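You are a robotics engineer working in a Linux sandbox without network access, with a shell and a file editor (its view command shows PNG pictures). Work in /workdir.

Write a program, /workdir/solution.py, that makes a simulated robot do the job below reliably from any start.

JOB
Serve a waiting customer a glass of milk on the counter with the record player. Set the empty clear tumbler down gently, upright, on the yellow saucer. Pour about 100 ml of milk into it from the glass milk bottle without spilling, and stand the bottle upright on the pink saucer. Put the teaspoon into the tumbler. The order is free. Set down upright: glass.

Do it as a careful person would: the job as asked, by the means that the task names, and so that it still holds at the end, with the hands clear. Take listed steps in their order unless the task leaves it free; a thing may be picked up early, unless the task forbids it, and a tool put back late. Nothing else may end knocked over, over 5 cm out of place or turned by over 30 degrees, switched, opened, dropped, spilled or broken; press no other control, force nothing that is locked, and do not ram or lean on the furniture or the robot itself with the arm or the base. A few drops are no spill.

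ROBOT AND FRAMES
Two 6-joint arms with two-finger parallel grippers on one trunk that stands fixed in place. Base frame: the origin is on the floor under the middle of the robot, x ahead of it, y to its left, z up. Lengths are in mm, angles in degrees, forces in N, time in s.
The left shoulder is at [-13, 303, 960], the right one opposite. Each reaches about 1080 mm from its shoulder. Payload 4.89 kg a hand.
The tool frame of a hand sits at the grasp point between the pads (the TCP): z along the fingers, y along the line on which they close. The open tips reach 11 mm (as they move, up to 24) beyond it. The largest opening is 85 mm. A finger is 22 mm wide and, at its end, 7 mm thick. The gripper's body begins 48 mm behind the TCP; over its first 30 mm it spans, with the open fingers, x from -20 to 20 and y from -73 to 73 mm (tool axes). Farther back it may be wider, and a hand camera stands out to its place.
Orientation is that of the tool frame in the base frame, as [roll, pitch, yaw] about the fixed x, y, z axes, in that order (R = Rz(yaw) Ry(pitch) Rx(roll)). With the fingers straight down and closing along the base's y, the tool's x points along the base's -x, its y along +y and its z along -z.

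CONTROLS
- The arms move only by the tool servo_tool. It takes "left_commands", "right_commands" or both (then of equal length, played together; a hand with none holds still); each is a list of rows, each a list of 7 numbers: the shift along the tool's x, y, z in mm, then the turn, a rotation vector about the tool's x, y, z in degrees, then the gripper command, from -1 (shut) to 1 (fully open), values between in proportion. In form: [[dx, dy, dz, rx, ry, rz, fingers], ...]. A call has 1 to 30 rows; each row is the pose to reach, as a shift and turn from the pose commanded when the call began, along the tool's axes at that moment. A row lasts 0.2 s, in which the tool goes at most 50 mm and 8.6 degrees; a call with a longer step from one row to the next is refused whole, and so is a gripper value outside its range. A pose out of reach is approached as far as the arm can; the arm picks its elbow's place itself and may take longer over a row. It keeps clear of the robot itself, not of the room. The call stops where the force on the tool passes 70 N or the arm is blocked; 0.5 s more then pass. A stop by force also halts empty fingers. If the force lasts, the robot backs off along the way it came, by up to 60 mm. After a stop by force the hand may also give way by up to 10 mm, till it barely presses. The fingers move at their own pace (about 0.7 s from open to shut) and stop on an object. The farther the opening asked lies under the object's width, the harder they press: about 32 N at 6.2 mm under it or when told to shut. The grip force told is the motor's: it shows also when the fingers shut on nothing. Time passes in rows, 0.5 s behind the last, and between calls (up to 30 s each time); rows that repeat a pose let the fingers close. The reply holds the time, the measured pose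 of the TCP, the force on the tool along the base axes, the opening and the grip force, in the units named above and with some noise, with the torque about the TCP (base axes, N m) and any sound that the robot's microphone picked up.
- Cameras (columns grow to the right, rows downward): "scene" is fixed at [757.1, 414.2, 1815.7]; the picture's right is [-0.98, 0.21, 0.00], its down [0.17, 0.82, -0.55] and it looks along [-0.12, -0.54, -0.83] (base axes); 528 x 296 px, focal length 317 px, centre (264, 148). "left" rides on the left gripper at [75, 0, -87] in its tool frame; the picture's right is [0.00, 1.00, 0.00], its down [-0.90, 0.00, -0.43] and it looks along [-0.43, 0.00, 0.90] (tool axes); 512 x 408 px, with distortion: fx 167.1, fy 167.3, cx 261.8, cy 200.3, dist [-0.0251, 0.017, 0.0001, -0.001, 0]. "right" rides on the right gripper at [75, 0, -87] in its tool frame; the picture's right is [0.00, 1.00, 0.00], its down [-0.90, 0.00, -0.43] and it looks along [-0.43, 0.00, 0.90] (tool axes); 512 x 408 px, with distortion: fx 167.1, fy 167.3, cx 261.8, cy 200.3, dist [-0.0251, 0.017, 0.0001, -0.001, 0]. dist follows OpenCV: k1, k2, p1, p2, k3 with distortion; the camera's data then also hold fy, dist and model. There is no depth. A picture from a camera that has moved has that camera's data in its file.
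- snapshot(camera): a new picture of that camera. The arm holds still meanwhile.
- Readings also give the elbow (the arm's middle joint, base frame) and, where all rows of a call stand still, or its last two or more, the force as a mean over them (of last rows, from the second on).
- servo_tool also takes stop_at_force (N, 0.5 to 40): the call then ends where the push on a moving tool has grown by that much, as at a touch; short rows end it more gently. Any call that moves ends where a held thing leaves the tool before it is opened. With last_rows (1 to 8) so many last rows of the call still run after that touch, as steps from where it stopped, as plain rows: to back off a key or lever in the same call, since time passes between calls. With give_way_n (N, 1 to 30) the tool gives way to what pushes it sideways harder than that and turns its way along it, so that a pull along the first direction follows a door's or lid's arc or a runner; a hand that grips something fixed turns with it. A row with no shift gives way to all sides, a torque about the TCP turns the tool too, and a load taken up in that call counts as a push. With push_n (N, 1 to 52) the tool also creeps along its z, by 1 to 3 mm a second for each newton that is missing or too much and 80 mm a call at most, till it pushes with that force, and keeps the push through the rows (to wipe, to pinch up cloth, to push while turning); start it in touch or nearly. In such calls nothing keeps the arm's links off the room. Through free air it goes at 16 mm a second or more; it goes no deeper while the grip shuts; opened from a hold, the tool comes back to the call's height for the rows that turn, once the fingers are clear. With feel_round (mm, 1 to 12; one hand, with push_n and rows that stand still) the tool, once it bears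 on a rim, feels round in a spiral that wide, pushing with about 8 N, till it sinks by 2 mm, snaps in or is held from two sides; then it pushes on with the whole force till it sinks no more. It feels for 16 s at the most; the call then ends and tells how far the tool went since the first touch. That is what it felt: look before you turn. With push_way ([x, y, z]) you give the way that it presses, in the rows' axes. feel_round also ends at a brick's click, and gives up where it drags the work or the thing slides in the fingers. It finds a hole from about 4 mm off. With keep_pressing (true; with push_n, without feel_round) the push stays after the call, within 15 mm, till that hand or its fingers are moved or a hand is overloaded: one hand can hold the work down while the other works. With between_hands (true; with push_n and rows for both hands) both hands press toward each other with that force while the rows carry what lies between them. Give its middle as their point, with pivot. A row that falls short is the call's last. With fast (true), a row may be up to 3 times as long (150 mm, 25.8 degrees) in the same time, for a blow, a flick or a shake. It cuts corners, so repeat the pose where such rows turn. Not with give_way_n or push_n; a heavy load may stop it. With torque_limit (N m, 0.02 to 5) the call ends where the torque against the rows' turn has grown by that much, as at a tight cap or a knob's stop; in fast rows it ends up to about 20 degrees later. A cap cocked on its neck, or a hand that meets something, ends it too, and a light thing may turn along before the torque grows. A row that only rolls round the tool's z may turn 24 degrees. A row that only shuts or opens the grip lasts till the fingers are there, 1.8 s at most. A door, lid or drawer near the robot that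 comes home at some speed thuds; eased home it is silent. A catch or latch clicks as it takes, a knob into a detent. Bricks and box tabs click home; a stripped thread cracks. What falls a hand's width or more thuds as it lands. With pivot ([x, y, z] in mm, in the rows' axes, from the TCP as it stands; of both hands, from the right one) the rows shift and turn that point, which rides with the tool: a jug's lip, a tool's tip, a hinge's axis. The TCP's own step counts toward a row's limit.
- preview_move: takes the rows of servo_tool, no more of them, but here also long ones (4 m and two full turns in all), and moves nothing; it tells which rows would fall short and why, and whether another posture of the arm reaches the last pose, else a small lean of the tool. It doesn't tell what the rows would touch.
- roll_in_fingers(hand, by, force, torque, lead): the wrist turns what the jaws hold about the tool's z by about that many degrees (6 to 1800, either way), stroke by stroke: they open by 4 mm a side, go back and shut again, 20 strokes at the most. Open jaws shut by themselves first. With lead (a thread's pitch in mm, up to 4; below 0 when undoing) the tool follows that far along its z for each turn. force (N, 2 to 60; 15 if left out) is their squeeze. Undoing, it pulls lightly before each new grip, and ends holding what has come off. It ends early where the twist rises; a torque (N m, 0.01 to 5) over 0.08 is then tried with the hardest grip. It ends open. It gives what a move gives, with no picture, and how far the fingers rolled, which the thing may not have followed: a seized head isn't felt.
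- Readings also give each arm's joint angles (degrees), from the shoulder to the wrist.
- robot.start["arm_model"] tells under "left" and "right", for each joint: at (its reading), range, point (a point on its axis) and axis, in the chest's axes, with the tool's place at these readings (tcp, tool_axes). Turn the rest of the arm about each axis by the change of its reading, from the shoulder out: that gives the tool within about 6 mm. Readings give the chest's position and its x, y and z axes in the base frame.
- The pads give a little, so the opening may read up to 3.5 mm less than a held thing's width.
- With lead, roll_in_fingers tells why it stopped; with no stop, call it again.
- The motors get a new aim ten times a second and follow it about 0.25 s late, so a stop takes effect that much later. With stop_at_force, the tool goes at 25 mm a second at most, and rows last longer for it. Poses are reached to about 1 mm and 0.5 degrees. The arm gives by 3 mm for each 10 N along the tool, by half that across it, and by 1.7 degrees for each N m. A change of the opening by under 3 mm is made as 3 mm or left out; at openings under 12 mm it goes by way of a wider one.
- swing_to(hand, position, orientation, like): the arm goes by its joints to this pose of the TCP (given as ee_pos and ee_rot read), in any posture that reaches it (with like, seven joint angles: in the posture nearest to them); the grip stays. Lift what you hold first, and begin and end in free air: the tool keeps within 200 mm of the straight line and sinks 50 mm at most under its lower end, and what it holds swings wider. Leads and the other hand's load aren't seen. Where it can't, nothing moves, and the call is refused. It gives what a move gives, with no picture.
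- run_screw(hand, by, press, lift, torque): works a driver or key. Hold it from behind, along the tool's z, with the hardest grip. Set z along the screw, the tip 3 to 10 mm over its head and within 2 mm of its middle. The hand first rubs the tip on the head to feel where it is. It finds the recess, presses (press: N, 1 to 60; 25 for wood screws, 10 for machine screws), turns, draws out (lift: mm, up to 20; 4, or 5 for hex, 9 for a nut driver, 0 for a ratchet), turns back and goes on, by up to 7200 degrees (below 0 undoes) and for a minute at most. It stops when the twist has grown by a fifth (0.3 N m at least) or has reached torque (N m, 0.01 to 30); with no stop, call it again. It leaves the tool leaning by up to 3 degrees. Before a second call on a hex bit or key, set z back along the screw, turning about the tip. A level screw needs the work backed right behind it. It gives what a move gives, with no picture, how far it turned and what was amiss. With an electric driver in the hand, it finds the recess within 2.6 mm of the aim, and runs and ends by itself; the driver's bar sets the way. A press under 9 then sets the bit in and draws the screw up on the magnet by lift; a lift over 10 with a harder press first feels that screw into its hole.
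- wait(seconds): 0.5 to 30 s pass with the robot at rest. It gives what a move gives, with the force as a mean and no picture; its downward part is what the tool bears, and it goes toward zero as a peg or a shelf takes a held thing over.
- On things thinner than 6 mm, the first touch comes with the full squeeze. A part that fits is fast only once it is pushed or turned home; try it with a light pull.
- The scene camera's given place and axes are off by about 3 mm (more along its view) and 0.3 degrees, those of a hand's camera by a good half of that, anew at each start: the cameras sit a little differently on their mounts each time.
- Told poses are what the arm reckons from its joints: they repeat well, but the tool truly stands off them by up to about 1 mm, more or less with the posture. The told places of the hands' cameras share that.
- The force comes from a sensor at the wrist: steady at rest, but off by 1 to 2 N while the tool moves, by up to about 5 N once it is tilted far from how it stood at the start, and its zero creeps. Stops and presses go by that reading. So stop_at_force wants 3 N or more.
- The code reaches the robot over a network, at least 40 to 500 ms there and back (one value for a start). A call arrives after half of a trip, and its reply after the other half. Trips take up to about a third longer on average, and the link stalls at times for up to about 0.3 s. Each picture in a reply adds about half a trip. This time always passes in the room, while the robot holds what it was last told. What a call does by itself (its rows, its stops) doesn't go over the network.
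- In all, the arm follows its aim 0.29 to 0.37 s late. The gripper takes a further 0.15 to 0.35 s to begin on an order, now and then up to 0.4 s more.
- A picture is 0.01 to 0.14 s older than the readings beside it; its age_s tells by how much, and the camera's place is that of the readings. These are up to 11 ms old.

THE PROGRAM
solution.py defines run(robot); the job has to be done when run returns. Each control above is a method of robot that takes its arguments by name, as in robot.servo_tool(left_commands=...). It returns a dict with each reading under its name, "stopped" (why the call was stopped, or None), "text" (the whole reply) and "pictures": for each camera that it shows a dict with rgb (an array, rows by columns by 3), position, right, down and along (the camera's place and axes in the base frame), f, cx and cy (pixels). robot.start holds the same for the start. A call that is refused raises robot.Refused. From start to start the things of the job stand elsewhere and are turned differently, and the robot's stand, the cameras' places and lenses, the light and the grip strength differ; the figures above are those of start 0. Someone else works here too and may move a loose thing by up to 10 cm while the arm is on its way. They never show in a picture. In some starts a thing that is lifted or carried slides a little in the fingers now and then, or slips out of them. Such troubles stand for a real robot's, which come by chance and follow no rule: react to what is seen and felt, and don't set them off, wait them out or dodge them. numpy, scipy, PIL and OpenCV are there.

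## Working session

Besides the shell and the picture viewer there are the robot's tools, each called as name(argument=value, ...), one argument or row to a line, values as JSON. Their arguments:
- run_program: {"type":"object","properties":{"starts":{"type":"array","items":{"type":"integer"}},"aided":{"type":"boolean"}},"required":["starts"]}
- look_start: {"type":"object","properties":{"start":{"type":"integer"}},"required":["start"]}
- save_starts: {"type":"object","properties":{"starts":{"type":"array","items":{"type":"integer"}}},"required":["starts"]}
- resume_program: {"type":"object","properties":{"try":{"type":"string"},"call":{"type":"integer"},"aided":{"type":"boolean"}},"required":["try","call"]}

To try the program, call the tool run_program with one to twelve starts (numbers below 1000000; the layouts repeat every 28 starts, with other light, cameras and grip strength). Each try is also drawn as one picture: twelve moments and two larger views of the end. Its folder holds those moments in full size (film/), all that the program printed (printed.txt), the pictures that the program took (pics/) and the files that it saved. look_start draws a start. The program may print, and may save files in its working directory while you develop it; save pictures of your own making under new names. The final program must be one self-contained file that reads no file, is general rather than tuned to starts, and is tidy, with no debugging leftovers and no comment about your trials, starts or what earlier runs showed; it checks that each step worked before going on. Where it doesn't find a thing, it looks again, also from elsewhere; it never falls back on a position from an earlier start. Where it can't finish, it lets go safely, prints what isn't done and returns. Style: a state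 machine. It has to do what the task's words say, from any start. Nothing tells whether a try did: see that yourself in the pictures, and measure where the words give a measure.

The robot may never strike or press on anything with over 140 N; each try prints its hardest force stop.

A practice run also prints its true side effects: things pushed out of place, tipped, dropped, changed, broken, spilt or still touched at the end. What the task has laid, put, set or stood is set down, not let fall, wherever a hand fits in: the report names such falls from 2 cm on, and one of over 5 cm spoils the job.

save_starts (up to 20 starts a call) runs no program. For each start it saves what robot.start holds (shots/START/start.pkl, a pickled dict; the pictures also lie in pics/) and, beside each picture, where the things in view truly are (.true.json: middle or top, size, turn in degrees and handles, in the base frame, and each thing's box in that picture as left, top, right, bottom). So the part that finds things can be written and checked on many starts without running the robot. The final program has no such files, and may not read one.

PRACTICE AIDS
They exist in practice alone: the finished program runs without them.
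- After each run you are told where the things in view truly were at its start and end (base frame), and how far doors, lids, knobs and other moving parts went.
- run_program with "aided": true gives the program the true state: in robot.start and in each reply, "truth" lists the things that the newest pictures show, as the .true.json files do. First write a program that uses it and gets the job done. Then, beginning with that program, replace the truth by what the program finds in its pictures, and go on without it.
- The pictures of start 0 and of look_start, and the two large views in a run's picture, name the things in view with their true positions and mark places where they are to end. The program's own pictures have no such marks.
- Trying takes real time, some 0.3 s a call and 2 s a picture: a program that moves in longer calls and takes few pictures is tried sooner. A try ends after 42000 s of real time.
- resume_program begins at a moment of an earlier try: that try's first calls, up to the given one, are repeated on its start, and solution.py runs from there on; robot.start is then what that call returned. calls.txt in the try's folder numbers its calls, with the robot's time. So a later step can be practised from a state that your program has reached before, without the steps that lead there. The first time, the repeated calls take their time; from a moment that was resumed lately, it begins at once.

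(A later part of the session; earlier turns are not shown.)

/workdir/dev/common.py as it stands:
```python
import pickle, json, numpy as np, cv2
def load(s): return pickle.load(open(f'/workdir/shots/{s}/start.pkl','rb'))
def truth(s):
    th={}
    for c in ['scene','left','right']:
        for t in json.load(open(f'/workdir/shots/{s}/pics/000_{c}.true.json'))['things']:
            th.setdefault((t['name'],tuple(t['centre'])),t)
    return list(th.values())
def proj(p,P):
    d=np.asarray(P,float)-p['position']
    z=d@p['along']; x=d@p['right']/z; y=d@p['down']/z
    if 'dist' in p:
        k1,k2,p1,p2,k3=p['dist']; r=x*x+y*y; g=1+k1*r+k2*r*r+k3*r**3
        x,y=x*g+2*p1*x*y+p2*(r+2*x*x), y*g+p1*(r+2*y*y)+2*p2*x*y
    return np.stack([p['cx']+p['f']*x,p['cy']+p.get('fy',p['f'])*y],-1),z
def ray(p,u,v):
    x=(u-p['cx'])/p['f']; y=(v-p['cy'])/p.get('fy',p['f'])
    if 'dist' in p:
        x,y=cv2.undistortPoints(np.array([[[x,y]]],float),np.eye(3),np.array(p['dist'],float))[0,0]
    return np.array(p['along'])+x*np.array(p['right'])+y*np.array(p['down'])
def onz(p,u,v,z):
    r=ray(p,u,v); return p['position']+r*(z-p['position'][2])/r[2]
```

```bash
cd /workdir/dev; cat src/15_things.py src/20_see.py src/40_drive.py
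```

```text
# ---------------------------------------------------------------- the things

# A thing is a Pose. Standing things have their origin under their axis; the spoon has it
# at the tip of the bowl, with z along the handle.
GLASS_HEIGHT, BOTTLE_HEIGHT, NECK_HEIGHT, SPOON_LENGTH = 90.5, 176.0, 160.0, 140.0
PROFILES = {"glass": [(0, 30.8), (GLASS_HEIGHT, 35.8)],              # (height, outer radius)
            "bottle": [(0, 40.0), (119.5, 40.0), (NECK_HEIGHT, 27.2), (BOTTLE_HEIGHT, 27.2)]}
GLASS_TAPER = 3.2                        # how far its wall leans out
FLOORS = {"glass": 6.0, "bottle": 5.0}
WALLS = {"glass": 2.0, "bottle": 2.5}
SAUCERS = ("yellow saucer", "pink saucer")
SAUCER_WELL, SAUCER_RADIUS, SAUCER_HEIGHT = 35.0, 60.0, 14.0
PROFILES.update(dict.fromkeys(SAUCERS, [(0, SAUCER_WELL), (SAUCER_HEIGHT, SAUCER_RADIUS)]))
SEATS = {"glass": 5.0, "bottle": 7.0}    # how high a foot stands in a saucer
HOLDBACK_ML = 22.0                       # milk flows only while it stands a little over the lip
EBB_ML = 9.0                             # so much still runs out once the tipping stops

Load = namedtuple("Load", "name p R")    # a held thing's own frame, in the tool frame


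def radius_of(name, heights):
    return np.interp(heights, *zip(*PROFILES[name]))


def standing(foot, axis=UP):
    return Pose(np.array(foot, float), tipping(UP, axis))


def lying(middle, yaw):
    """A spoon on the counter, its handle pointing along yaw."""
    return Pose(at(middle, TOP + 6) - SPOON_LENGTH / 2 * heading(yaw), aim(yaw, 0))


def lies(thing):
    return thing.R[2, 2] < 0.5


def middle_of(spoon):
    return spoon.p + SPOON_LENGTH / 2 * spoon.R[:, 2]


def resting(name, places, things):
    """Feet and axes of a round thing at some places; partly on a saucer's rim, it leans."""
    feet, axes = np.column_stack([places, np.full(len(places), TOP)]), np.tile(UP, (len(places), 1))
    for saucer in (things[other] for other in SAUCERS if other in things and name not in SAUCERS):
        radius, seat, rim = radius_of(name, 0), SEATS[name], SAUCER_HEIGHT
        offsets = (feet - saucer.p) * [1, 1, 0] + 1e-6
        distances = np.linalg.norm(offsets, axis=1)
        knots = [5, *(SAUCER_RADIUS + np.array([-radius, -1, 1, radius - 2, radius]))]
        feet[:, 2] += np.interp(distances, knots, [seat, (seat + rim) / 2, rim, rim, rim / 2, 0])
        leans = np.interp(distances, knots, [0, (seat - rim) / 2, seat - rim, rim, rim / 2, 0]) / radius
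        axes += leans[:, None] * unit(offsets)
    return feet, unit(axes)


def fallen(places):
    """Feet and axes of the glass on its side; a place is x and y of its middle, and where its mouth points."""
    axes = Rotation.from_rotvec(np.radians(places[:, 2:]) * UP).apply(aim(0, -GLASS_TAPER)[:, 2])
    middles = np.column_stack([places[:, :2], np.full(len(places), TOP + radius_of("glass", GLASS_HEIGHT / 2))])
    return middles - GLASS_HEIGHT / 2 * axes, axes


def holding(name, thing, pose):
    return Load(name, pose.R.T @ (thing.p - pose.p), pose.R.T @ thing.R)


def centred(load):
    """The load as it sits once the shutting fingers have drawn its axis between them."""
    axis = unit(load.R[:, 2] * [1, 0, 1])
    reach = -load.p @ load.R[:, 2]
    return Load(load.name, (load.p + reach * load.R[:, 2]) * [1, 0, 1] - reach * axis,
                tipping(load.R[:, 2], axis) @ load.R)


def slid(load, moves):
    """Places and axes of a load after moves: along its axis, out of the jaws, and round the pads."""
    outward = np.cross(load.R[:, 2], [0, 1, 0])
    turns = Rotation.from_rotvec(np.radians(moves[:, 2:]) * [0, 1, 0])
    places = load.p - moves[:, :1] * load.R[:, 2] + moves[:, 1:2] * outward * np.sign(outward[2])
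    return turns.apply(places), turns.as_matrix() @ load.R


def tool_for(load, thing):
    """The tool pose that puts the held thing at a given pose."""
    R = thing.R @ load.R.T
    return Pose(thing.p - R @ load.p, R)


def thing_at(load, pose):
    return Pose(pose.p + pose.R @ load.p, pose.R @ load.R)


def ml_up_to(name, levels):
    radii = radius_of(name, (levels + FLOORS[name]) / 2) - WALLS[name]
    return np.pi * radii ** 2 * (levels - FLOORS[name]) / 1000


def level_of(name, ml):
    levels = np.arange(FLOORS[name], PROFILES[name][1][0])
    return np.interp(ml, ml_up_to(name, levels), levels)


def kept_at(tilt):
    """How many ml stay in the bottle when it is tipped by so many degrees."""
    heights = np.arange(FLOORS["bottle"] + 0.5, BOTTLE_HEIGHT)
    radii = radius_of("bottle", heights) - WALLS["bottle"]
    surface = np.clip((radii[-1] - (BOTTLE_HEIGHT - heights) / np.tan(np.radians(tilt))) / radii, -1, 1)
    areas = (np.arccos(surface) - surface * np.sqrt(1 - surface ** 2)) * radii ** 2
    return areas.sum() / 1000 + HOLDBACK_ML


def tilt_keeping(ml):
    tilts = np.arange(99.0, 40, -1)
    return float(np.interp(ml, [kept_at(tilt) for tilt in tilts], tilts))


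# ---------------------------------------------------------------- seeing round things

MOST_SHIFT = 160.0               # how far from its last place a thing is looked for
ON_SAUCER = 25.0                 # within this of its middle, a saucer shows all round the bottle's foot
LEAST_SCORES = {"glass": 0.85, "bottle": 0.7, "spoon": 0.5, "yellow saucer": 0.75, "pink saucer": 0.75,
                "fallen glass": 1.25, "held glass": 0.42, "held bottle": 0.55, "held spoon": 0.37,
                "milk in glass": 0.34, "milk in bottle": 0.29, "rising milk": 0.55, "spoon in glass": 0.2}


def sure(what, score, share=1.0):
    return score > share * LEAST_SCORES[what]


class Outline:
    """The curves by which a round thing shows in a view, for many poses of it at once."""

    def __init__(self, name, view, feet, axes):
        self.name, self.feet = name, feet[:, None]
        self.axes = np.broadcast_to(axes, feet.shape)[:, None]
        offset = view.eye - self.feet
        self.eye_height = (offset * self.axes).sum(-1)
        level = offset - self.eye_height[..., None] * self.axes
        self.eye_distance = np.linalg.norm(level, axis=-1)
        self.frames = np.concatenate([unit(level), np.cross(self.axes, unit(level)), self.axes], 1)

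    def points(self, angles, heights, inset=0.0):
        """Points on the wall; the angles count round the axis from the camera's side."""
        radii = radius_of(self.name, heights) - inset
        own = np.broadcast_arrays(radii * np.cos(angles), radii * np.sin(angles), heights)
        return self.feet + np.stack(own, -1) @ self.frames

    def grazing(self, heights):
        """The angles at which the wall is seen edge on."""
        slopes = radius_of(self.name, heights + 0.5) - radius_of(self.name, heights - 0.5)
        reach = radius_of(self.name, heights) + slopes * (self.eye_height - heights)
        return np.arccos(np.clip(reach / self.eye_distance, -0.95, 0.95))

    def sides(self, low, high, count, inset=0.0):
        heights = np.linspace(low, high, count)
        return [self.points(sign * self.grazing(h), h, inset) for sign, h in ((1, heights), (-1, heights[::-1]))]

    def near_arc(self, height, count, inset=0.0):
        return self.points(self.grazing(height) * np.linspace(-0.9, 0.9, count), height, inset)

    def far_arc(self, height, count, inset=0.0):
        return self.points(np.pi + (np.pi - self.grazing(height)) * np.linspace(-0.9, 0.9, count),
                           height, inset)


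def milk_edge(name, view, feet, axes, levels, count=64):
    """How surely the edge of the milk's surface shows in a glass or bottle at each pose or level."""
    levels = np.reshape(levels, (-1, 1))
    shape = Outline(name, view, feet + levels * (axes - UP), UP)
    pixels, across, visible = trace(view, shape.points(np.linspace(-3.1, 3.1, count), levels, WALLS[name]))
    edge = (sample(milk_slope(view), pixels) * across).sum(-1) * visible
    return edge.sum(1) / np.maximum(visible.sum(1), 0.62 * count)


def milk_in(name, view, thing):
    """The ml of milk that are seen in the glass or the bottle; None if no surface is seen."""
    levels = np.arange(FLOORS[name] + 2, 0.7 * PROFILES[name][-1][0], 0.25)
    scores = milk_edge(name, view, thing.p, thing.R[:, 2], levels)
    ml = float(ml_up_to(name, levels[scores.argmax()]))
    return ml if sure(f"milk in {name}", scores.max()) else None


class Gauge:
    """Tells the ml in the glass and the bottle together, from the level that rises during a pour.

    That total stays the same, so each picture adds to the evidence of the earlier ones.
    """

    def __init__(self, total, known):
        self.total, self.known = total, known
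        self.totals = np.arange(0, total + 70)
        self.evidence = np.zeros(len(self.totals))

    def update(self, view, glass, in_bottle):
        amounts = self.totals - in_bottle - EBB_ML
        edges = milk_edge("glass", view, glass.p, UP, level_of("glass", amounts))
        self.evidence = 0.75 * self.evidence + edges * (amounts > 20) * (amounts < 200)
        if sure("rising milk", self.evidence.max()):
            self.total, self.known = float(self.totals[self.evidence.argmax()]), True


def likeness(name, view, feet, axes, milk=0.0):
    """How much the view looks like having a round thing at each pose: about 1 if so, 0 if not."""
    shape = Outline(name, view, feet, axes)
    if name in SAUCERS:
        rim = shape.points(np.linspace(-3, 3, 24), SAUCER_HEIGHT)
        return bluer(view, rim) * (1.8 if name == "pink saucer" else -1.8)
    if name == "glass":
        curves = [*shape.sides(8, 84, 7), shape.near_arc(GLASS_HEIGHT, 11, 1), shape.far_arc(GLASS_HEIGHT, 11, 1),
                  shape.near_arc(0, 7), shape.far_arc(FLOORS[name], 7, 2)]
        score = np.array([1.3, 1.3, 1.5, 1.5, 1, 1]) @ [lines(view, curve) for curve in curves]
        return score + 1.2 * milk_edge(name, view, feet, axes, level_of(name, milk), 32) if milk else score
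    curves = [*shape.sides(5, 114, 8, 0.5), *shape.sides(124, 172, 6, 0.5),
              shape.far_arc(BOTTLE_HEIGHT, 8, 0.5), shape.near_arc(0, 8, 2)]
    return sum(0.3 * bluer(view, curve) + 0.6 * lines(view, curve) for curve in curves)


def bottle_foot(view, feet, axes):
    """How well the edges at the bottle's foot fit; they tell best how far away it stands."""
    shape = Outline("bottle", view, feet, axes)
    foot, floor = shape.near_arc(0, 12, 2), shape.near_arc(FLOORS["bottle"], 12, WALLS["bottle"])
    return 3 * lines(view, foot) + bluer(view, foot) + 2 * lines(view, floor)


def bottle_on_pink(view, feet, axes):
    """How well the bottle's lower sides fit in front of the pink saucer, which is bluer than milk."""
    sides = Outline("bottle", view, feet, axes).sides(5, 50, 8, 0.5)
    return sum(lines(view, side) - 0.7 * bluer(view, side) for side in sides)


def search_area(counter, near, step, reach=MOST_SHIFT):
    """Points on the counter top: about a place where a thing was, or wherever things may stand."""
    if near is None:
        return counter.to_base(grid(np.arange(-20, DEPTH, step), np.arange(-720, 230, step), TOP))
    offsets = np.arange(-reach, reach + 1, step)
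    return at(near, 0) + grid(offsets, offsets, TOP) @ counter.R.T


def find_round(name, views, counter, things, near=None, milk=0.0):
    """The pose of a saucer, the glass or the bottle on the counter; None if it isn't seen.

    It takes less to be believed close to where it was than at another place, and less for
    the bottle in the middle of its saucer, where it settles, than beside that.
    """
    def score(places, exactly=False):
        feet, axes = resting(name, places, things)

        def seen(cue):
            return sum(cue(view, feet, axes) for view in views) / np.sqrt(len(views))

        total = seen(partial(likeness, name, milk=milk))
        if name == "bottle":
            off_middle = np.linalg.norm(places - things["pink saucer"].p[:2], axis=1)
            total += (off_middle < ON_SAUCER) * (seen(bottle_on_pink) + 0.25 * np.exp(-(off_middle / 5) ** 2))
        return total + seen(bottle_foot) if exactly else total

    def best_about(place, **options):
        places = search_area(counter, place, 1, 8).reshape(-1, 3)[:, :2]
        return best_of(partial(score, **options), places, [0.5] * 2, 1)

    step = 4.0 if name in SAUCERS else 3.0 if near is None else 2.0
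    places = search_area(counter, near, step).reshape(-1, 3)
    places = places[counter.bare(places, 20), :2]
    for other in {"glass", "bottle"} & set(things) - {name} if name not in SAUCERS else ():
        places = places[np.linalg.norm(places - things[other].p[:2], axis=1) > 60]
    place, best = best_of(score, places, [step / 2] * 2)
    share = 1.0
    if near is not None and (close_by := best_about(near))[1] > best - 0.25:
        (place, best), share = close_by, 0.62
    if name == "bottle" and apart(place, things["pink saucer"].p) > ON_SAUCER:
        place, _ = best_about(place, exactly=True)
    feet, axes = resting(name, place[None], things)
    return standing(feet[0], axes[0]) if sure(name, best, share) else None


def find_fallen_glass(views, counter, before=None):
    """The pose of the glass on its side, anywhere or close to where it lay; None if it isn't seen so."""
    def score(places):
        return sum(likeness("glass", view, *fallen(places)) for view in views) / np.sqrt(len(views))

    points, yaws, share = search_area(counter, None, 6), np.arange(0, 360, 15), 1.0
    if before:
        points = search_area(counter, before.p + GLASS_HEIGHT / 2 * before.R[:, 2], 2, 24)
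        yaws, share = bearing(before.R[:, 2]) + np.arange(-12, 13, 4), 0.45
    places = np.array([[x, y, yaw] for x, y, _ in points[counter.bare(points, 0)] for yaw in yaws])
    place, best = best_of(score, places, [3, 3, 6], 12)
    feet, _ = fallen(place[None])
    return Pose(feet[0], aim(place[2], -GLASS_TAPER)) if sure("fallen glass", best, share) else None


# ---------------------------------------------------------------- seeing the spoon

# Half widths along the spoon, from the tip of the bowl.
BOWL = np.array([[0.5, 3, 7, 12, 18, 24, 30, 35, 39, 42.5], [4, 6.8, 9.5, 12, 13.7, 14, 13.3, 11.5, 8.7, 4.3]])
HANDLE = np.array([[42.5, SPOON_LENGTH], [2.0, 4.5]])


def spoon_template(yaw, step):
    """Weights that favour a spoon, with its handle along yaw, and bare counter all round it."""
    offsets = np.arange(-84, 85, step)
    points = grid(offsets, offsets, 0) @ turn(UP, yaw)
    weights = 0
    for widths in (BOWL, HANDLE):
        part = np.abs(points[..., 1]) < np.interp(points[..., 0] + SPOON_LENGTH / 2, *widths, 0, 0)
        inside = blur(part.astype(np.float32), 1.2 / step)
        around = np.clip(4 * blur(part.astype(np.float32), 5 / step), 0, 1) * (1 - inside)
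        weights = weights + (inside / inside.sum() - around / around.sum())
    return weights.astype(np.float32)


def small_blue(blue, known):
    """Near 1 on small blue things in a map of the counter; not on what may be a large one's fringe."""
    levels = np.clip((blue - np.median(blue[known])) * 200 + 100, 0, 255).astype(np.uint8)
    usual = cv2.medianBlur(np.where(known, levels, np.uint8(100)), 31)
    large = cv2.morphologyEx(np.where(known, levels, np.uint8(255)), cv2.MORPH_OPEN,
                             cv2.getStructuringElement(cv2.MORPH_ELLIPSE, (31, 31)))
    return np.clip((levels.astype(np.float32) - np.maximum(usual, large)) / 30, -0.3, 1)


def find_spoon(views, counter, near=None):
    """The pose of the spoon that lies on the counter; None if it isn't seen."""
    step = 2.0
    points = search_area(counter, near, step, MOST_SHIFT + SPOON_LENGTH / 4) + 6 * UP
    bare = counter.bare(points, 3)
    total, count = np.zeros((2,) + bare.shape, np.float32)
    for view in views:
        blue, visible = view.read(blueness(view), points)
        if (visible & bare).sum() > 500:
            weight = (visible & bare) / ((points - view.eye) ** 2).sum(-1)
            total, count = total + weight * small_blue(blue, visible & bare), count + weight
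    steel = (total / (count + 1e-9)).astype(np.float32)
    best = (-np.inf,)
    for yaw in np.arange(0, 360, 3.0):
        fit = cv2.filter2D(steel, -1, spoon_template(yaw, step), borderType=cv2.BORDER_CONSTANT)
        best = max(best, (fit.max(), fit.argmax(), yaw))
    spoon = lying(points.reshape(-1, 3)[best[1]], counter.yaw + best[2])
    return spoon if sure("spoon", best[0]) else None


@per_view
def tone(view):
    return np.dstack([np.log(blur(view.rgb.mean(2), 0.7) + 25), 2 * blueness(view)])


def handle_shows(view, glass):
    """Whether a spoon's handle is seen to lean in the glass and to stand out over its rim."""
    lengths = np.linspace(50, 134, 22)

    def differ(a, b):
        return np.linalg.norm(a - b, axis=-1)

    def score(leanings):
        ways = Rotation.from_rotvec(np.radians(leanings[:, :1]) * UP).apply([1, 0, 0])
        tips = glass.p + 8 * UP - leanings[:, 1:2] * ways + leanings[:, 2:] * np.cross(UP, ways)
        axes = unit(glass.p + GLASS_HEIGHT * UP + 32 * ways - tips)[:, None]
        middle = tips[:, None] + lengths[:, None] * axes
        aside = unit(np.cross(axes, middle - view.eye)) * (np.interp(lengths, *HANDLE) + 2.5)[:, None]
        (own, visible), (left, _), (right, _) = (view.read(tone(view), middle + k * aside) for k in (0, 1, -1))
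        streak = np.clip(differ(own, left) + differ(own, right) - 1.5 * differ(left, right), -0.1, 0.6) * visible
        span = differ(view.project(middle[:, 0])[0], view.project(middle[:, -1])[0])
        return streak.reshape(len(tips), 2, -1).mean(2).min(1) * np.minimum(1, span / 40)

    leanings = combinations(np.arange(0, 360, 2.0), np.arange(4, 30, 3), np.arange(-12, 13, 3))
    return sure("spoon in glass", best_of(score, leanings, [1, 1.5, 1.5])[1])


# ---------------------------------------------------------------- seeing what the hand holds

@per_view
def glitter(view):
    """Near 1 where the brightness changes as quickly as on polished steel, near 0 where it is even."""
    change = np.hypot(*np.gradient(tone(view)[..., 0]))
    return blur(change / (change + 0.045), 1.2)


def bowl_outlines(grown):
    """The spoon's bowl as the hand's camera sees it: face on, or edge on to either side."""
    lengths = BOWL[0] + grown * (BOWL[0] / BOWL[0].mean() - 1)
    hollow = np.interp(BOWL[0], [0, 30, 43], [9.5, 6, 3])
    back = np.interp(BOWL[0], [0, 8, 20, 33, 43], [11.5, 14, 13.5, 10, 4])
    return [np.column_stack([np.full(2 * len(lengths), depth), aside + np.r_[left[::-1] + grown, right - grown],
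                             np.r_[lengths[::-1], lengths]])
            for depth, left, right in ((-5, BOWL[1], -BOWL[1]), (0, back, hollow), (0, -hollow, -back))
            for aside in np.linspace(-4.5, 4.5, 7)]


def bowl_likeness(view, places, turns):
    """How much the view looks like having the spoon's glittering bowl at each pose."""
    def placed(outline):
        return places[:, None] + outline @ turns.transpose(0, 2, 1)

    def glitters(outline):
        return view.read(glitter(view), placed(outline))[0].mean(1)

    return np.max([2 * lines(view, placed(edge)) + 1.5 * (glitters(inside) - glitters(outside))
                   for edge, inside, outside in zip(*map(bowl_outlines, (0, -2, 2.5)))], 0)


def held_likeness(name, view, places, turns):
    """How much the hand camera's view looks like having the held thing at each pose."""
    if name == "spoon":
        return bowl_likeness(view, places, turns)
    shape = Outline(name, view, places, turns[:, :, 2])
    if name == "glass":
        curves = [*shape.sides(5, 80, 12), shape.near_arc(91, 15, 1.3), shape.far_arc(91, 15, 1.5),
                  shape.far_arc(FLOORS[name], 11, 1.7), shape.near_arc(2.7, 11)]
        return sum(lines(view, curve) for curve in curves) + 0.15 * bluer(view, shape.near_arc(0, 11))
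    shoulder, neck = shape.sides(122, 158, 12), shape.sides(161, 174, 6)
    lip = [shape.near_arc(BOTTLE_HEIGHT, 15, 0.5), shape.far_arc(BOTTLE_HEIGHT, 15, 1)]
    parts = [(0.4, shape.sides(50, 90, 8)), (0.6, shape.sides(95, 117, 6)), (1.2, shoulder), (1.0, neck),
             (1.0, lip), (0.3, shape.sides(122, 158, 12, 3.5)), (1.0, shape.sides(161, 174, 6, 3.3))]
    return (sum(weight * lines(view, curve) for weight, curves in parts for curve in curves)
            + 0.1 * sum(bluer(view, curve) for curve in shoulder + neck)
            + 0.4 * np.maximum(-bluer(view, lip[0]), bluer(view, lip[1])))


def find_slide(load, view, pose):
    """How the load has moved in the fingers (see slid); None if it isn't recognised.

    The spoon swivels easily; a round thing hardly leans unless it has slid down as well.
    """
    def score(moves):
        places, turns = slid(load, moves)
        doubt = np.log1p((moves / (usual + np.maximum(moves[:, :1], 0) * loosening)) ** 2) @ weights
        return held_likeness(load.name, view, pose.p + places @ pose.R.T, pose.R @ turns) - doubt

    if load.name == "spoon":
        usual, loosening, weights = [9, 2.5, 8], [0, 0, 0], [0.3, 0.2, 0.05]
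        moves = combinations(np.arange(-15, 30, 1.5), [0], np.arange(-70, 16, 1.5))
    else:
        usual, loosening, weights = [3, 2.5, 1.5], [0, 0.1, 0.25], [0.015, 0.2, 0.1]
        moves = combinations(np.arange(-6, 50, 1.5), np.arange(-12, 17, 2), np.arange(-15, 15.1, 1.5))
    move, best = best_of(score, moves, [0.75, 1, 0.75], 6)
    return move if sure(f"held {load.name}", best) else None


# ---------------------------------------------------------------- driving the robot

class Setback(Exception):
    """A step didn't work as planned; the message says how."""


class Hand:
    """One arm with its gripper and its latest readings."""

    def __init__(self, robot, name):
        self.robot, self.name, self.reply = robot, name, robot.start
        self.command = 1.0
        self.camera_shift = np.zeros(3)

    def reading(self, key):
        return self.reply[f"{self.name}_{key}"]

    @property
    def pose(self):
        return Pose(np.array(self.reading("ee_pos"), float),
                    Rotation.from_euler("xyz", self.reading("ee_rot"), degrees=True).as_matrix())

    @property
    def posture(self):
        return WRIST_UNDER if self.reading("joint angles")[5] > 0 else WRIST_OVER

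    @property
    def wound(self):
        return self.posture == WRIST_UNDER and abs(self.reading("joint angles")[6]) > 75

    @property
    def opening(self):
        return float(self.reading("grip_width"))

    def balls(self, own_camera=False):
        """Balls around the whole arm; its own camera doesn't hide anything from itself."""
        tool = hand_balls(self.opening)[:-2 if own_camera else None]
        return np.vstack([carry(tool, *self.pose), solve_arm(self.name, *self.pose, self.posture)[2]])

    def play(self, poses, **options):
        """One call through some poses; returns why it stopped, if it did."""
        origin = self.pose
        rows = [[*(origin.R.T @ (p - origin.p)).tolist(),
                 *Rotation.from_matrix(origin.R.T @ R).as_rotvec(degrees=True).tolist(), self.command]
                for p, R in poses]
        self.reply = self.robot.servo_tool(**{f"{self.name}_commands": rows}, **options)
        return self.reply["stopped"]

    def move(self, *stops, step=36.0, swing=7.0):
        """Go straight from stop to stop."""
        poses = along([self.pose, *stops], step, swing)
        for first in range(0, len(poses), 29):
            stopped = self.play(poses[first:first + 29] + [poses[first:first + 29][-1]])
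            if stopped:
                raise Setback(f"a move was stopped: {stopped}")
        if np.linalg.norm(self.pose.p - stops[-1].p) > 8:
            raise Setback("the arm fell short of its aim")

    def feel_toward(self, goal, force, step=2.0):
        """Go slowly toward a pose; tells whether something was touched on the way."""
        poses = between(self.pose, goal, step, 2.0)
        return any(self.play(poses[first:first + 30], stop_at_force=force)
                   for first in range(0, len(poses), 30))

    def set_opening(self, width):
        self.command = float(np.clip(2 * width / FULL_OPENING - 1, -1, 1))
        self.play([self.pose])

    def swing(self, goal, posture):
        joints = solve_arm(self.name, *goal, posture)[0]
        self.reply = self.robot.swing_to(
            hand=self.name, position=goal.p.tolist(), like=np.insert(joints, 2, 0).tolist(),
            orientation=Rotation.from_matrix(goal.R).as_euler("xyz", degrees=True).tolist())
        if self.reply["stopped"] or self.posture != posture:
            raise Setback("the wrist didn't change its posture")

    def wait(self, seconds):
        self.reply = self.robot.wait(seconds=seconds)
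```

```bash
cd /workdir/dev; cat aid.py; cat logwrap.py; cat fake.py; cat ed.py
```

```text
_sure=sure
def sure(what,score,share=1.0):
    ok=_sure(what,score,share)
    if what=='rising milk': return ok
    print('    score',what,round(float(score),2),share if share!=1 else '','' if ok else 'REJECTED'); return ok
TRUE_NAMES={'glass':'glass','bottle':'milk bottle','spoon':'teaspoon'}
class Aided(Job):
    def truth(s,name,near):
        for n,k,r in s.robot.log[::-1][:8]:
            if n in ('snapshot','start') and 'truth' in r:
                th=sorted([t for t in r['truth'] if t['name']==TRUE_NAMES.get(name,'saucer')],key=lambda t:apart(t['centre'],near))
                if th: return th[0]
    def say(s,*a): print('[%d %s %.0fs]'%(len(s.robot.log)-1,s.robot.calls,s.right.reply['clock']),*a,flush=True)
    def err(s,name):
        T=s.things[name]; p=middle_of(T) if name=='spoon' else T.p; t=s.truth(name,p)
        return '%s %s'%(name,p.round(0))+(' err %s'%(p-t['centre'])[:2].round(1) if t else '')
    def look(s,*cams):
        s.robot.note('look',dict(state=[f.function for f in inspect.stack()[1:7]],things={k:tuple(v) for k,v in s.things.items()},load=tuple(s.load) if s.load else None,
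            as_taken=tuple(s.as_taken) if s.as_taken else None,milk=s.milk,counter=(*s.counter.origin[:2],s.counter.yaw) if s.counter else None,right=s.right.reply,left=s.left.reply))
        return Job.look(s,*cams)
    def find_again(s,name,views,**k):
        off=Job.find_again(s,name,views,**k); s.say('  again off %.1f'%off,s.err(name)); return off
    def see_load(s,view):
        off=Job.see_load(s,view); T=thing_at(s.load,s.right.pose); c=T.p+{'glass':45,'bottle':87.5,'spoon':70}[s.load.name]*T.R[:,2]; t=s.truth(s.load.name,c)
        s.say('  load',s.load.name,'slide',s.slide.round(1),'w',s.right.opening,'err %s'%(s.right.pose.R.T@(c-t['centre'])).round(1) if t else ''); return off
    def see_level(s,view):
        b=s.milk; Job.see_level(s,view); s.say('  level milk %.1f -> %.1f full %s kept %.1f'%(b,s.milk,s.full,s.kept))
    def tip(s,pour,content):
        s.say('  tip',pour,content); return Job.tip(s,pour,content)
_upd=Gauge.update
def _update(g,v,glass,b):
    _upd(g,v,glass,b); print('      gauge reckoned %.0f total %.0f best %.0f %.2f'%(g.total-b,g.total,g.totals[g.evidence.argmax()],g.evidence.max()))
Gauge.update=_update
def _traced(n):
    def state(s):
        s.say(n.upper()); r=getattr(Job,n)(s)
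        if n=='survey': s.say('  counter',s.counter.origin.round(1),round(s.counter.yaw,2),' | '.join(s.err(k) for k in s.things))
        return r
    state.__name__=n; return state
for _n in 'find_room survey take_glass place_glass take_bottle pour place_bottle shift_spoon take_spoon place_spoon check_spoon recover let_go finish'.split(): setattr(Aided,_n,_traced(_n))
def run(robot):
    np.set_printoptions(suppress=True,linewidth=200)
    resumed='scene' not in (robot.start.get('pictures') or {})
    robot=Logged(robot)
    if resumed:
        r=robot.servo_tool(right_commands=[[0,0,0,0,0,0,1]]); pics={c:robot.snapshot(camera=c)['pictures'][c] for c in ('left','right','scene')}
        robot.start={**r,'pictures':pics}; robot.log[0]=('start',{},robot.start)
    robot.job=Aided(robot); robot.job.setbacks=int(resumed)
    try: robot.job.run()
    finally: robot.save()


# ======== development wrapper
import pickle,inspect,builtins
def print(*a,**k):
    with open('trace.txt','a') as f: builtins.print(*a,file=f)
    if inspect.stack()[1].function=='run': builtins.print(*(str(x)[:70] for x in a))
class Logged:
    def __init__(s,robot):
        s._r=robot; s.start=robot.start; s.Refused=robot.Refused; s.log=[('start',{},robot.start)]; s.job=None; s.calls=0; s.last={}; s.rel=None
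    def __getattr__(s,n):
        f=getattr(s._r,n)
        def g(**kw):
            r=f(**kw); s.calls+=1; s.log.append((n,kw,r)); s.watch(r); return r
        return g
    def watch(s,r):
        if 'right_ee_pos' not in r: return
        st=[f.function for f in inspect.stack()[2:8] if f.function not in('g','play','move','run','<genexpr>','<listcomp>')]
        snd=[l for l in r['text'].split('\n') if 'sound' in l or 'hear' in l]
        if snd: print('  SOUND',len(s.log)-1,snd,st)
        if r.get('stopped') and 'stop_at_force' not in s.log[-1][1]: print('  STOP',len(s.log)-1,r['stopped'],st)
        if 'truth' not in r: return
        held=s.job.load.name if s.job and s.job.load else None
        if not held: s.rel=None
        for t in r['truth']:
            nm={'glass':'glass','milk bottle':'bottle','teaspoon':'spoon','saucer':'saucer'}.get(t['name'])
            if not nm: continue
            c=np.array(t['centre'],float)
            if nm=='saucer': nm+=str(min([k[6:] for k in s.last if k[:6]=='saucer' and np.linalg.norm(s.last[k]-c)<110] or [len([k for k in s.last if k[:6]=='saucer'])],key=lambda k:np.linalg.norm(s.last.get('saucer%s'%k,c)-c)))
            if nm==held:
                R=Rotation.from_euler('xyz',r['right_ee_rot'],degrees=True).as_matrix(); q=R.T@(c-r['right_ee_pos'])
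                th=thing_at(s.job.load,Pose(np.array(r['right_ee_pos']),R)); dt=t['tilt']-np.degrees(np.arccos(np.clip(th.R[2,2],-1,1))) if nm!='spoon' else 0
                if s.rel is None or np.linalg.norm(q-s.rel[0])>2.5 or abs(dt-s.rel[1])>2.5: print('  INHAND',len(s.log)-1,r['clock'],nm,q.round(1),round(dt,1),r['right_grip_width'],st); s.rel=(q,dt)
            elif nm in s.last and np.linalg.norm(s.last[nm]-c)>3: print('  MOVED',len(s.log)-1,r['clock'],nm,s.last[nm],c,t['tilt'],r['right_ee_pos'],st)
            s.last[nm]=c
    def note(s,tag,data=None): s.log.append(('note',{'tag':tag},data))
    def save(s):
        b=pickle.dumps(s.log); N=30_000_000
        for i in range(0,len(b),N): open('log.pkl'+('.%d'%(i//N) if i else ''),'wb').write(b[i:i+N])
# kinematic stand-in for the robot: tests planner and state machine without pictures
import sys,time,glob,pickle,traceback,warnings; warnings.simplefilter("ignore")
from common import truth
for f in sorted(glob.glob('/workdir/dev/src/*.py')): exec(compile(open(f).read(),f,'exec'))
np.set_printoptions(precision=1,suppress=True,linewidth=200)
OFF={2:(50,0),3:(0,-50),4:(50,0),6:(0,50),11:(0,50),12:(50,-50),16:(0,-50),19:(50,0),21:(0,-50),22:(0,-50),23:(0,50),24:(0,-50),26:(50,-50),27:(50,0)}
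def true_counter(s):
    s%=28
    if s==20: o=turn(UP,-45)@[560,370,0]; return Counter(o[0],o[1],-45)
    a=OFF.get(s,(0,0)); return Counter(560+a[0],70+a[1],0)
def true_things(s):
    th=truth(s%28); c=true_counter(s); g=lambda n:[t for t in th if t['name']==n]
    sa=sorted(g('saucer'),key=lambda t:c.to_own(t['centre'])[1]); sp=g('teaspoon')[0]; S=lambda t:standing(at(t['centre'],TOP))
    return {'glass':S(g('glass')[0]),'bottle':S(g('milk bottle')[0]),'yellow saucer':S(sa[0]),'pink saucer':S(sa[-1]),'spoon':lying(sp['centre'],sp['yaw']+180)}
class World:
    Refused=KeyError
    def __init__(w,s,seed):
        w.rng=np.random.default_rng(seed*100+s); w.c=true_counter(s); w.th=true_things(s); st=pickle.load(open(f'/workdir/shots/{s%28}/start.pkl','rb'))
        w.P={h:Pose(np.array(st[h+'_ee_pos'],float),Rotation.from_euler('xyz',st[h+'_ee_rot'],degrees=True).as_matrix()) for h in('left','right')}
        w.post=1; w.open=85.; w.load=None; w.t=0; w.bottle=w.rng.uniform(250,330); w.milk=0; w.ev=[]; w.spoon_in=False; w.pics=0; w.worst=(99,'')
        w.mover=w.rng.choice(list(w.th)) if seed and w.rng.random()<.6 else None; w.slides=(w.rng.random()<.5)*2 if seed else 0
        w.start=w.reply(None); w.start['pictures']={k:None for k in('left','right','scene')}
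    def reply(w,stop):
        r={'stopped':stop,'clock':w.t,'text':''}
        for h,P in w.P.items():
            r[h+'_ee_pos']=P.p; r[h+'_ee_rot']=Rotation.from_matrix(P.R).as_euler('xyz',degrees=True); r[h+'_grip_width']=w.open if h=='right' else 85; r[h+'_joint angles']=[0,0,0,0,0,90*(w.post if h=='right' else 1),solve_arm('right',*P,w.post)[0][5]]
        return r
    def move_thing(w,n):
        for _ in range(200):
            d=w.rng.uniform(60,100)*heading(w.rng.uniform(0,360)); T=shifted(w.th[n],d); ps=np.array(posts_of(n,T)); b=np.c_[ps[:,:2],np.full(len(ps),TOP+5),ps[:,2]]
            others=np.array([p for k,t in w.th.items() if k!=n for p in posts_of(k,t)],float)
            if all(w.c.bare(x[:3],x[3]+8) for x in b) and post_gaps(b,others).min()>10: w.th[n]=T; w.ev.append(f'moved {n} {d[:2]}'); return
    def servo_tool(w,left_commands=None,right_commands=None,stop_at_force=None):
        h='left' if left_commands else 'right'; rows=np.array(left_commands or right_commands); O=w.P[h]; assert len(rows)<=30; w.t+=.7
        for row in rows:
            N=Pose(O.p+O.R@row[:3],O.R@Rotation.from_rotvec(row[3:6],degrees=True).as_matrix()); P=w.P[h]; w.t+=.2
            assert np.linalg.norm(N.p-P.p)<=50 and Rotation.from_matrix(P.R.T@N.R).magnitude()<=np.radians(8.6)
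            if h=='left': w.P[h]=N; continue
            st=[f.name for f in traceback.extract_stack()[-6:-2]]
            if not solve_arm('right',*N,w.post)[1]: w.ev.append(f'UNREACHABLE {st}')
            if stop_at_force and N.p[2]<P.p[2]:
                if w.load and w.load.name!='spoon':
                    f=thing_at(w.load,N).p
                    if f[2]<resting(w.load.name,f[None,:2],w.th)[0][0,2]: return w.reply('touch')
                elif N.R[2,2]<-.99 and N.p[2]<TOP+23.5: return w.reply('touch')
            w.P[h]=N; want=(row[6]+1)*42.5
            if w.load and want>w.open+3:
                T=thing_at(w.load,N); n=w.load.name; w.load=None
                if n=='spoon' and apart(T.p,w.th['glass'].p)<25: w.spoon_in=True
                elif n=='spoon': w.th[n]=lying(middle_of(T),bearing(T.R[:,2]))
                else: f,a=resting(n,T.p[None,:2],w.th); w.th[n]=standing(f[0],a[0])
            if not w.load:
                if want==0 and w.open>0:
                    for n in('glass','bottle','spoon'):
                        if n in w.th:
                            L=holding(n,w.th[n],N); s=-L.p@L.R[:,2]
                            if np.linalg.norm(L.p+s*L.R[:,2])<22 and 0<s<180: w.load=centred(L); del w.th[n]; want=9 if n=='spoon' else 2*float(radius_of(n,s))-1
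                            if w.load and n=='spoon' and w.load.name==n and SWIVEL: p,R=slid(w.load,np.array([[0,0,SWIVEL]])); w.load=Load(n,p[0],R[0])
                w.open=want
            if TOPPLE and not w.toppled and w.load and w.load.name=='glass' and 'carry_over' in [f.name for f in traceback.extract_stack()]:
                w.toppled=True; c0=thing_at(w.load,N).p; w.load=None; w.open=0
                while True:
                    pl=np.r_[c0[:2]+w.rng.normal(size=2)*80,w.rng.uniform(0,360)]; T=Pose(fallen(pl[None])[0][0],aim(pl[2],-3.2)); ps=np.array(posts_of('glass',T)); b=np.c_[ps[:,:2],np.full(2,TOP+5),ps[:,2]]
                    others=np.array([p for k,t in w.th.items() for p in posts_of(k,t)],float)
                    if all(w.c.bare(x[:3],36) for x in b) and post_gaps(b,others).min()>-8: break
                w.th['glass']=T; w.ev.append(f'toppled {w.c.to_own(at(pl,0))[:2]} {pl[2]:.0f}'); return w.reply('left the tool')
            if w.mover in w.th and np.linalg.norm(w.th[w.mover].p+45*UP-N.p)<170: w.move_thing(w.mover); w.mover=None
            if w.load and w.slides and w.load.name!='spoon' and not stop_at_force and w.rng.random()<.012 and thing_at(w.load,N).R[2,2]>.5:
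                w.slides-=1; m=np.array([[min(w.rng.uniform(5,25 if w.load.name=='glass' else 45),max(0,thing_at(w.load,N).p[2]-TOP-15)),0,w.rng.normal()*3]]); p,R=slid(w.load,m); w.load=Load(w.load.name,p[0],R[0]); w.ev.append(f'slide {w.load.name} {m[0]} in {st[-3:]}')
            if w.load and w.load.name=='bottle':
                T=thing_at(w.load,N); k=kept_at(max(5,np.degrees(np.arccos(min(1,T.R[2,2])))))
                if k<w.bottle: w.milk+=w.bottle-k; w.bottle=k
            if not stop_at_force and not {'put_down','take','place_spoon'}&set(st[-3:]) and 'tip' not in st:
                r=Space(w.c,w.th,'right',w.post,w.open,w.load).room([N])[0]; w.worst=min(w.worst,(round(r,1),str(st[-3:])))
        return w.reply(None)
    def swing_to(w,hand,position,like,orientation):
        w.P[hand]=Pose(np.array(position),Rotation.from_euler('xyz',orientation,degrees=True).as_matrix()); w.post=1 if like[5]>0 else -1; w.t+=4; return w.reply(None)
    def wait(w,seconds): w.t+=seconds; return w.reply(None)
W=None
import os; TOPPLE=os.environ.get('TOPPLE'); World.toppled=False; SWIVEL=float(os.environ.get('SWIVEL',0))
def _round(name,views,counter,things,near=None,milk=0): return shifted(W.th[name],W.rng.normal(size=3)*[1,1,0]) if name in W.th and not lies(W.th[name]) else None
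find_fallen_glass=lambda v,c,b=None:W.th['glass'] if 'glass' in W.th and lies(W.th['glass']) else None
def _slide(load,view,pose):
    r=least_squares(lambda m:np.r_[slid(load,m[None])[0][0]-W.load.p,50*(slid(load,m[None])[1][0][:,2]-W.load.R[:,2])],[0,0,0.]); return r.x+W.rng.normal(size=3)*.7
from scipy.optimize import least_squares
find_round=_round; find_spoon=lambda v,c,near=None:W.th.get('spoon'); find_slide=_slide; handle_shows=lambda v,g:W.spoon_in
milk_in=lambda n,v,t:((W.bottle+W.rng.normal()*15)*(W.rng.random()<.8) if n=='bottle' else W.milk*(W.milk>15)) or None
milk_edge=lambda n,v,f,a,lv:.3*np.exp(-((ml_up_to('glass',lv)-W.milk+EBB_ML)/8)**2)
find_counter=lambda v:W.c; refine_counter=lambda v,c,a,b:c; camera_shift=lambda v,p:np.zeros(3)
Job.view=lambda s,c,p:None
def _look(s,*c): W.pics+=len(c); return [None]*len(c)
Job.look=_look
def one(s,seed):
    global W,print
    W=World(s,seed); j=Job(W); out=[]; t=time.time(); print=lambda *a:out.append(' '.join(map(str,a)))
    tip=j.tip; j.tip=lambda pour,*a:(out.append('pour %d/%d hid %.2f'%(pour.yaw,pour.side,j.space().hidden(j.right.pose,j.things['glass']))),tip(pour,*a))
    take=j.take; j.take=lambda n,p:(out.append(p.__name__[:-7]),take(n,p))
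    fa=j.find_again; j.find_again=lambda n,v,**k:(out.append('sp hid %.2f'%j.space().hidden(j.right.pose,j.things['glass'])) if j.load and j.load.name=='spoon' and j.space().hidden(j.right.pose,j.things['glass'])>.1 else 0,fa(n,v,**k))[1]
    try: j.run()
    except Exception: out.append(traceback.format_exc())
    del print
    ok=not j.not_done() and W.spoon_in
    print(s,seed,'OK ' if ok else 'FAIL','t%d p%d cpu%d'%(W.t,W.pics,time.time()-t),'ml %.0f'%W.milk,W.worst if W.worst[0]<3 else W.worst[0],'|',' / '.join(o for o in out if not o.startswith('Served')),'|',*W.ev[:4],flush=True)
    return j
if __name__=='__main__':
    for seed in eval(sys.argv[1]):
        for s in eval(sys.argv[2]): one(s,seed)
class Ed:
    def __init__(s,p): s.p='/workdir/dev/'+p; s.s=open(s.p).read()
    def rep(s,a,b):
        assert s.s.count(a)==1,(s.s.count(a),a)
        s.s=s.s.replace(a,b); return s
    def span(s,a,b,new):
        i=s.s.index(a); j=s.s.index(b,i) if b else len(s.s); s.s=s.s[:i]+new+s.s[j:]; return s
    def __enter__(s): return s
    def __exit__(s,t,*a):
        if t is None: open(s.p,'w').write(s.s)
```

```bash
cd /workdir/dev; cat t_edge.py; echo -----; cat t_shift.py; echo -----; cat t_fall4.py; echo ----; cat measure.py; cat data.py; ls /workdir/runs | tr '\n' ' '
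```

```text
import sys; sys.argv=['x']
src=open('fake.py').read().replace("if __name__=='__main__':","if 0:").replace("            if w.mover in w.th and","            if w.load: TR.append((w.load.name,np.linalg.norm(N.p-P.p),*w.c.to_own(thing_at(w.load,N).p+70*thing_at(w.load,N).R[:,2]),thing_at(w.load,N).p[2]-TOP))\n            if w.mover in w.th and")
exec(src)
for s in range(28):
    TR=[]; import io,contextlib
    with contextlib.redirect_stdout(io.StringIO()): one(s,0)
    o=[]
    for n in('glass','bottle','spoon'):
        a=np.array([t[1:] for t in TR if t[0]==n]); o.append('%s len %4.0f off %3.0f minx %4.0f maxh %3.0f'%(n,a[:,0].sum(),a[a[:,1]<25,0].sum(),a[:,1].min(),a[:,4].max()))
    print(s,' | '.join(o),'ys',W.c.to_own(W.th['yellow saucer'].p)[:2],flush=True)
-----
import sys; sys.argv=['x']
exec(open('fake.py').read().replace("if __name__=='__main__':","if 0:"))
from collections import Counter as C
rng=np.random.default_rng(0); res=C(); bad=[]; tm=[]
for s in range(28):
    c=true_counter(s); th=true_things(s); th['glass']=standing(at(th['yellow saucer'].p,905)); th['bottle']=standing(at(th['pink saucer'].p,907)); s0=middle_of(th['spoon'])
    n=0
    while n<14:
        a=rng.random(); m=s0*(1-a)+a*(th['glass'].p+[-60,-60,0])+rng.normal(size=3)*55; sp=lying(m,rng.uniform(0,360))
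        b=carry(body_of('spoon'),*sp)
        if not c.bare(sp.p+55*sp.R[:,2],3) or box_gaps(np.c_[c.to_own(b[:,:3]),b[:,3]-4],FIXED_BOXES).min()<0: continue
        if min((np.linalg.norm(b[:,:2]-th[k].p[:2],axis=1)-np.where(b[:,3]>10,30,4)).min() for k in SAUCERS)<42: continue
        n+=1; t={**th,'spoon':sp}
        if spoon_grasps(c,t): res['direct']+=1; continue
        g=spoon_pinches(c,t)
        if not g: res['no pinch']+=1; bad.append((s,'np',sp)); continue
        o={k:v for k,v in t.items() if k!='spoon'}; t0=time.time()
        goal=spoon_shift(Space(c,o,'right',1,8,holding('spoon',sp,g[0].pose)),backed(g[0].pose,4)); tm.append(time.time()-t0)
        res['shift' if goal else 'no goal']+=1
        if not goal: bad.append((s,'ng',sp))
print(res,np.max(tm))
for s,k,sp in bad:
    c=true_counter(s); ys=true_things(s)['yellow saucer'].p; b=carry(body_of('spoon'),*sp)
    print(s,k,c.to_own(middle_of(sp))[:2],'yaw %.0f'%(bearing(sp.R[:,2])-c.yaw),'dist to saucer',np.linalg.norm(b[[0,2,5,8],:2]-ys[:2],axis=1))
-----
import sys; K=int(sys.argv[1]); sys.argv=['x']
exec(open('fake.py').read().replace("if __name__=='__main__':","if 0:"))
from collections import Counter as C
rng=np.random.default_rng(K); res=C(); tm=[]; tg=[]
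for s in range(K,28,2):
    c=true_counter(s); th=true_things(s); th['bottle']=standing(at(th['pink saucer'].p,907)); s0=th.pop('glass').p
    n=0
    while n<5:
        a=rng.random(); pl=np.r_[(s0*(1-a)+a*th['yellow saucer'].p)[:2]+rng.normal(size=2)*70,rng.uniform(0,360)]; T=Pose(fallen(pl[None])[0][0],aim(pl[2],-3.2))
        b=carry(body_of('glass'),T.p+3*UP,T.R); sp=Space(c,th,'right',1,85)
        if not c.bare(at(pl,TOP),20) or c.gaps(b).min()<0 or post_gaps(b,sp.posts).min()<0: continue
        n+=1; t={**th,'glass':T}; t0=time.time(); g=glass_grasps(c,t); tg.append(time.time()-t0); k='direct'
        if not g:
            g=glass_pinches(c,t); k='no pinch'
            if g:
                t0=time.time(); goal=draw_free(Space(c,th,'right',1,68,holding('glass',T,g[0].pose)),shifted(g[0].pose,4*UP),glass_grasps); tm.append(time.time()-t0); k='shift' if goal else 'no goal'
        res[k]+=1
        if k!='direct': print(s,k,c.to_own(at(pl,0))[:2],'yaw %.0f'%(pl[2]-c.yaw),'%.1fs'%tm[-1] if tm else '',flush=True)
print(res,np.max(tg))
----
from data import *
import json
def pic(path):
    d=json.load(open(path[:-3]+'json')); d['rgb']=cv2.imread(path)[:,:,::-1]; return d
def pose_of(d):
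    C=np.array([d['right'],d['down'],d['along']]).T; R=C@np.linalg.inv(np.array([[0,1,0],[-CAMERA_AXIS[2],0,CAMERA_AXIS[0]],CAMERA_AXIS]).T); return Pose(np.array(d['position'])-R@CAMERA,R)
NOB=np.array([[0,0,0,1.]])
def right_views(run):
    fs=sorted(glob.glob(f'/workdir/runs/{run}/pics/*_right.png')); d=pic(fs[0]); sh=camera_shift(View(d,NOB),pose_of(d))
    def get(i,blockers=None):
        d=pic(fs[i]); P=pose_of(d); d['position']=d['position']+P.R@sh; return View(d,NOB if blockers is None else carry(hand_balls(blockers)[:-2],*P))
    return fs,get
if __name__=='__main__':
    ims=[]
    for a in sys.argv[2:]:
        s,x,y=a.split(','); fs,get=right_views(f'{sys.argv[1]}_start{s}'); g=standing([float(x),float(y),905]); o=[]
        for i in(-2,-1): v=get(i); m=milk_in('glass',v,g); o.append((m and round(m),round(float(SCORES[-1]),2)))
        print(s,o); im=vis(v,2.5); 
        for ml,c in((80,(255,0,0)),(100,(0,255,0)),(120,(0,0,255))):
            h=level_of('glass',ml); dots(im,v,g.p+h*UP+ring(radius_of('glass',h)-2,120),c,2.5)
        u=(v.project(g.p[None]+60*UP)[0][0]*2.5).astype(int); im=np.pad(im,((300,300),(300,300),(0,0)))[u[1]+60:u[1]+560,u[0]+150:u[0]+450]; ims.append(label(im[::-1,::-1].copy(),s))
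    sheet(ims,6)
import pickle,glob,os,re,sys,time
for f in sorted(glob.glob('/workdir/dev/src/*.py')): exec(open(f).read())
OFF={2:(50,0),3:(0,-50),4:(50,0),6:(0,50),11:(0,50),12:(50,-50),16:(0,-50),19:(50,0),21:(0,-50),22:(0,-50),23:(0,50),24:(0,-50),26:(50,-50),27:(50,0)}
def true_counter(s):
    s%=28
    if s==20: o=turn(UP,-45)@[560,370,0]; return Counter(o[0],o[1],-45)
    a=OFF.get(s,(0,0)); return Counter(560+a[0],70+a[1],0)
class Fake:
    Refused=RuntimeError
    def __init__(s,st): s.start=st
NAMES={'glass':'glass','milk bottle':'bottle','teaspoon':'spoon'}
def runs(pat='*'):
    return [os.path.basename(os.path.dirname(p)).replace('start','') for p in sorted(glob.glob(f'/workdir/runs/{pat}/log.pkl')) if int(os.path.basename(os.path.dirname(p))[:3])>=6]
class Look:
    def job(s):
        j=Job(Fake(s.start)); j.right.reply=s.note['right']; j.left.reply=s.note['left']; j.counter=s.counter
        j.things={k:Pose(*v) for k,v in s.note['things'].items()}; j.load=Load(*s.note['load']) if s.note['load'] else None
        j.right.camera_shift,j.left.camera_shift=s.shifts
        if s.note.get('as_taken'): j.as_taken=Load(*s.note['as_taken'])
        j.milk=s.note.get('milk',0)
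        return j
    def views(s):
        j=s.job(); return [j.view(c,p) for c,p in s.pics]
    def pose(s,n):
        t=s.truth.get(n)
        if t is None: return None
        return lying(t['centre'],t['yaw']+180) if n=='spoon' else standing(at(t['centre'],t['foot_top_z'][0]))
def looks(run):
    log=pickle.loads(b''.join(open(p,'rb').read() for p in sorted(glob.glob(f'/workdir/runs/{run.replace("_","_start")}/log.pkl*')))); s=int(run.split('_')[1]); c=true_counter(s); out=[]; tr={}
    j=Job(Fake(log[0][2])); shifts=[camera_shift(j.view(h.name,log[0][2]['pictures'][h.name]),h.pose) for h in (j.right,j.left)]
    for i,(n,k,r) in enumerate(log):
        if n=='note':
            if k['tag']!='look': continue
            L=Look(); L.run=run; L.i=i+1; L.note=r; L.state=[x for x in r['state'] if x not in('run','look','<module>','state')]; L.pics=[]; L.counter=c; L.start=log[0][2]; L.truth=tr; L.shifts=shifts; out.append(L); continue
        for t in r.get('truth',[]):
            if t['name'] in NAMES: tr={**tr,NAMES[t['name']]:t}
            if t['name']=='saucer':
                near=[x for x in SAUCERS if x in tr and apart(tr[x]['centre'],t['centre'])<110]; near.sort(key=lambda x:apart(tr[x]['centre'],t['centre']))
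                tr={**tr,(near[0] if near else 'pink saucer' if c.to_own(t['centre'])[1]>-50 else 'yellow saucer'):t}
        if n=='snapshot' and out: out[-1].pics.append((k['camera'],r['pictures'][k['camera']])); out[-1].truth=tr
    return out
def survey(run):
    ls=looks(run); o=[]
    for l in ls:
        if l.state[0]!='survey': break
        o.append(l)
    return [v for l in o for v in l.views()],o[-1]
def vis(v,sc=1.0):
    im=np.clip(v.rgb[:,:,::-1]*(160/np.percentile(v.rgb,80)),0,255).astype(np.uint8)
    return cv2.resize(im,None,fx=sc,fy=sc,interpolation=cv2.INTER_CUBIC)
def dots(im,v,P,col,sc=1.0):
    for u in (v.project(np.reshape(P,(-1,3)))[0]+.5)*sc-.5:
        if 0<=u[0]<im.shape[1]-1 and 0<=u[1]<im.shape[0]-1: im[int(round(u[1])),int(round(u[0]))]=col
def sheet(ims,n,path='/workdir/dev/a.png'):
    h=max(i.shape[0] for i in ims); w=max(i.shape[1] for i in ims)
    ims=[np.pad(i,((0,h-i.shape[0]),(0,w-i.shape[1]),(0,0))) for i in ims]
    while len(ims)%n: ims.append(ims[0]*0)
    cv2.imwrite(path,np.vstack([np.hstack(ims[i:i+n]) for i in range(0,len(ims),n)]))
def label(im,t): cv2.putText(im,t,(4,14),0,0.45,(0,255,0),1); return im
SCORES=[]
_sure=sure
def sure(what,score,share=1.0):
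    SCORES.append(score); return _sure(what,score,share)
003_start0 004_start0 005_start0 006_start0 007_start0 007_start1 007_start2 008_start14 008_start2 008_start20 008_start22 008_start3 008_start4 008_start5 008_start8 009_start10 009_start18 009_start22 009_start5 009_start6 009_start7 009_start8 009_start9 010_start10 010_start18 010_start22 010_start5 010_start6 010_start7 010_start8 010_start9 011_start10 011_start11 011_start12 011_start22 011_start6 011_start9 012_start13 012_start15 012_start16 012_start17 012_start19 012_start20 012_start21 012_start23 012_start24 012_start25 012_start26 012_start27 013_start8 014_start0 014_start1 014_start14 014_start16 014_start17 014_start18 014_start2 014_start22 014_start24 014_start3 014_start4 014_start8 015_start31 015_start33 015_start34 015_start35 015_start36 015_start37 015_start38 015_start39 015_start40 015_start42 015_start48 015_start50 016_start39 017_start39 018_start56 018_start57 018_start58 018_start59 018_start60 018_start61 018_start62 018_start63 018_start64 018_start65 018_start66 018_start67 
```

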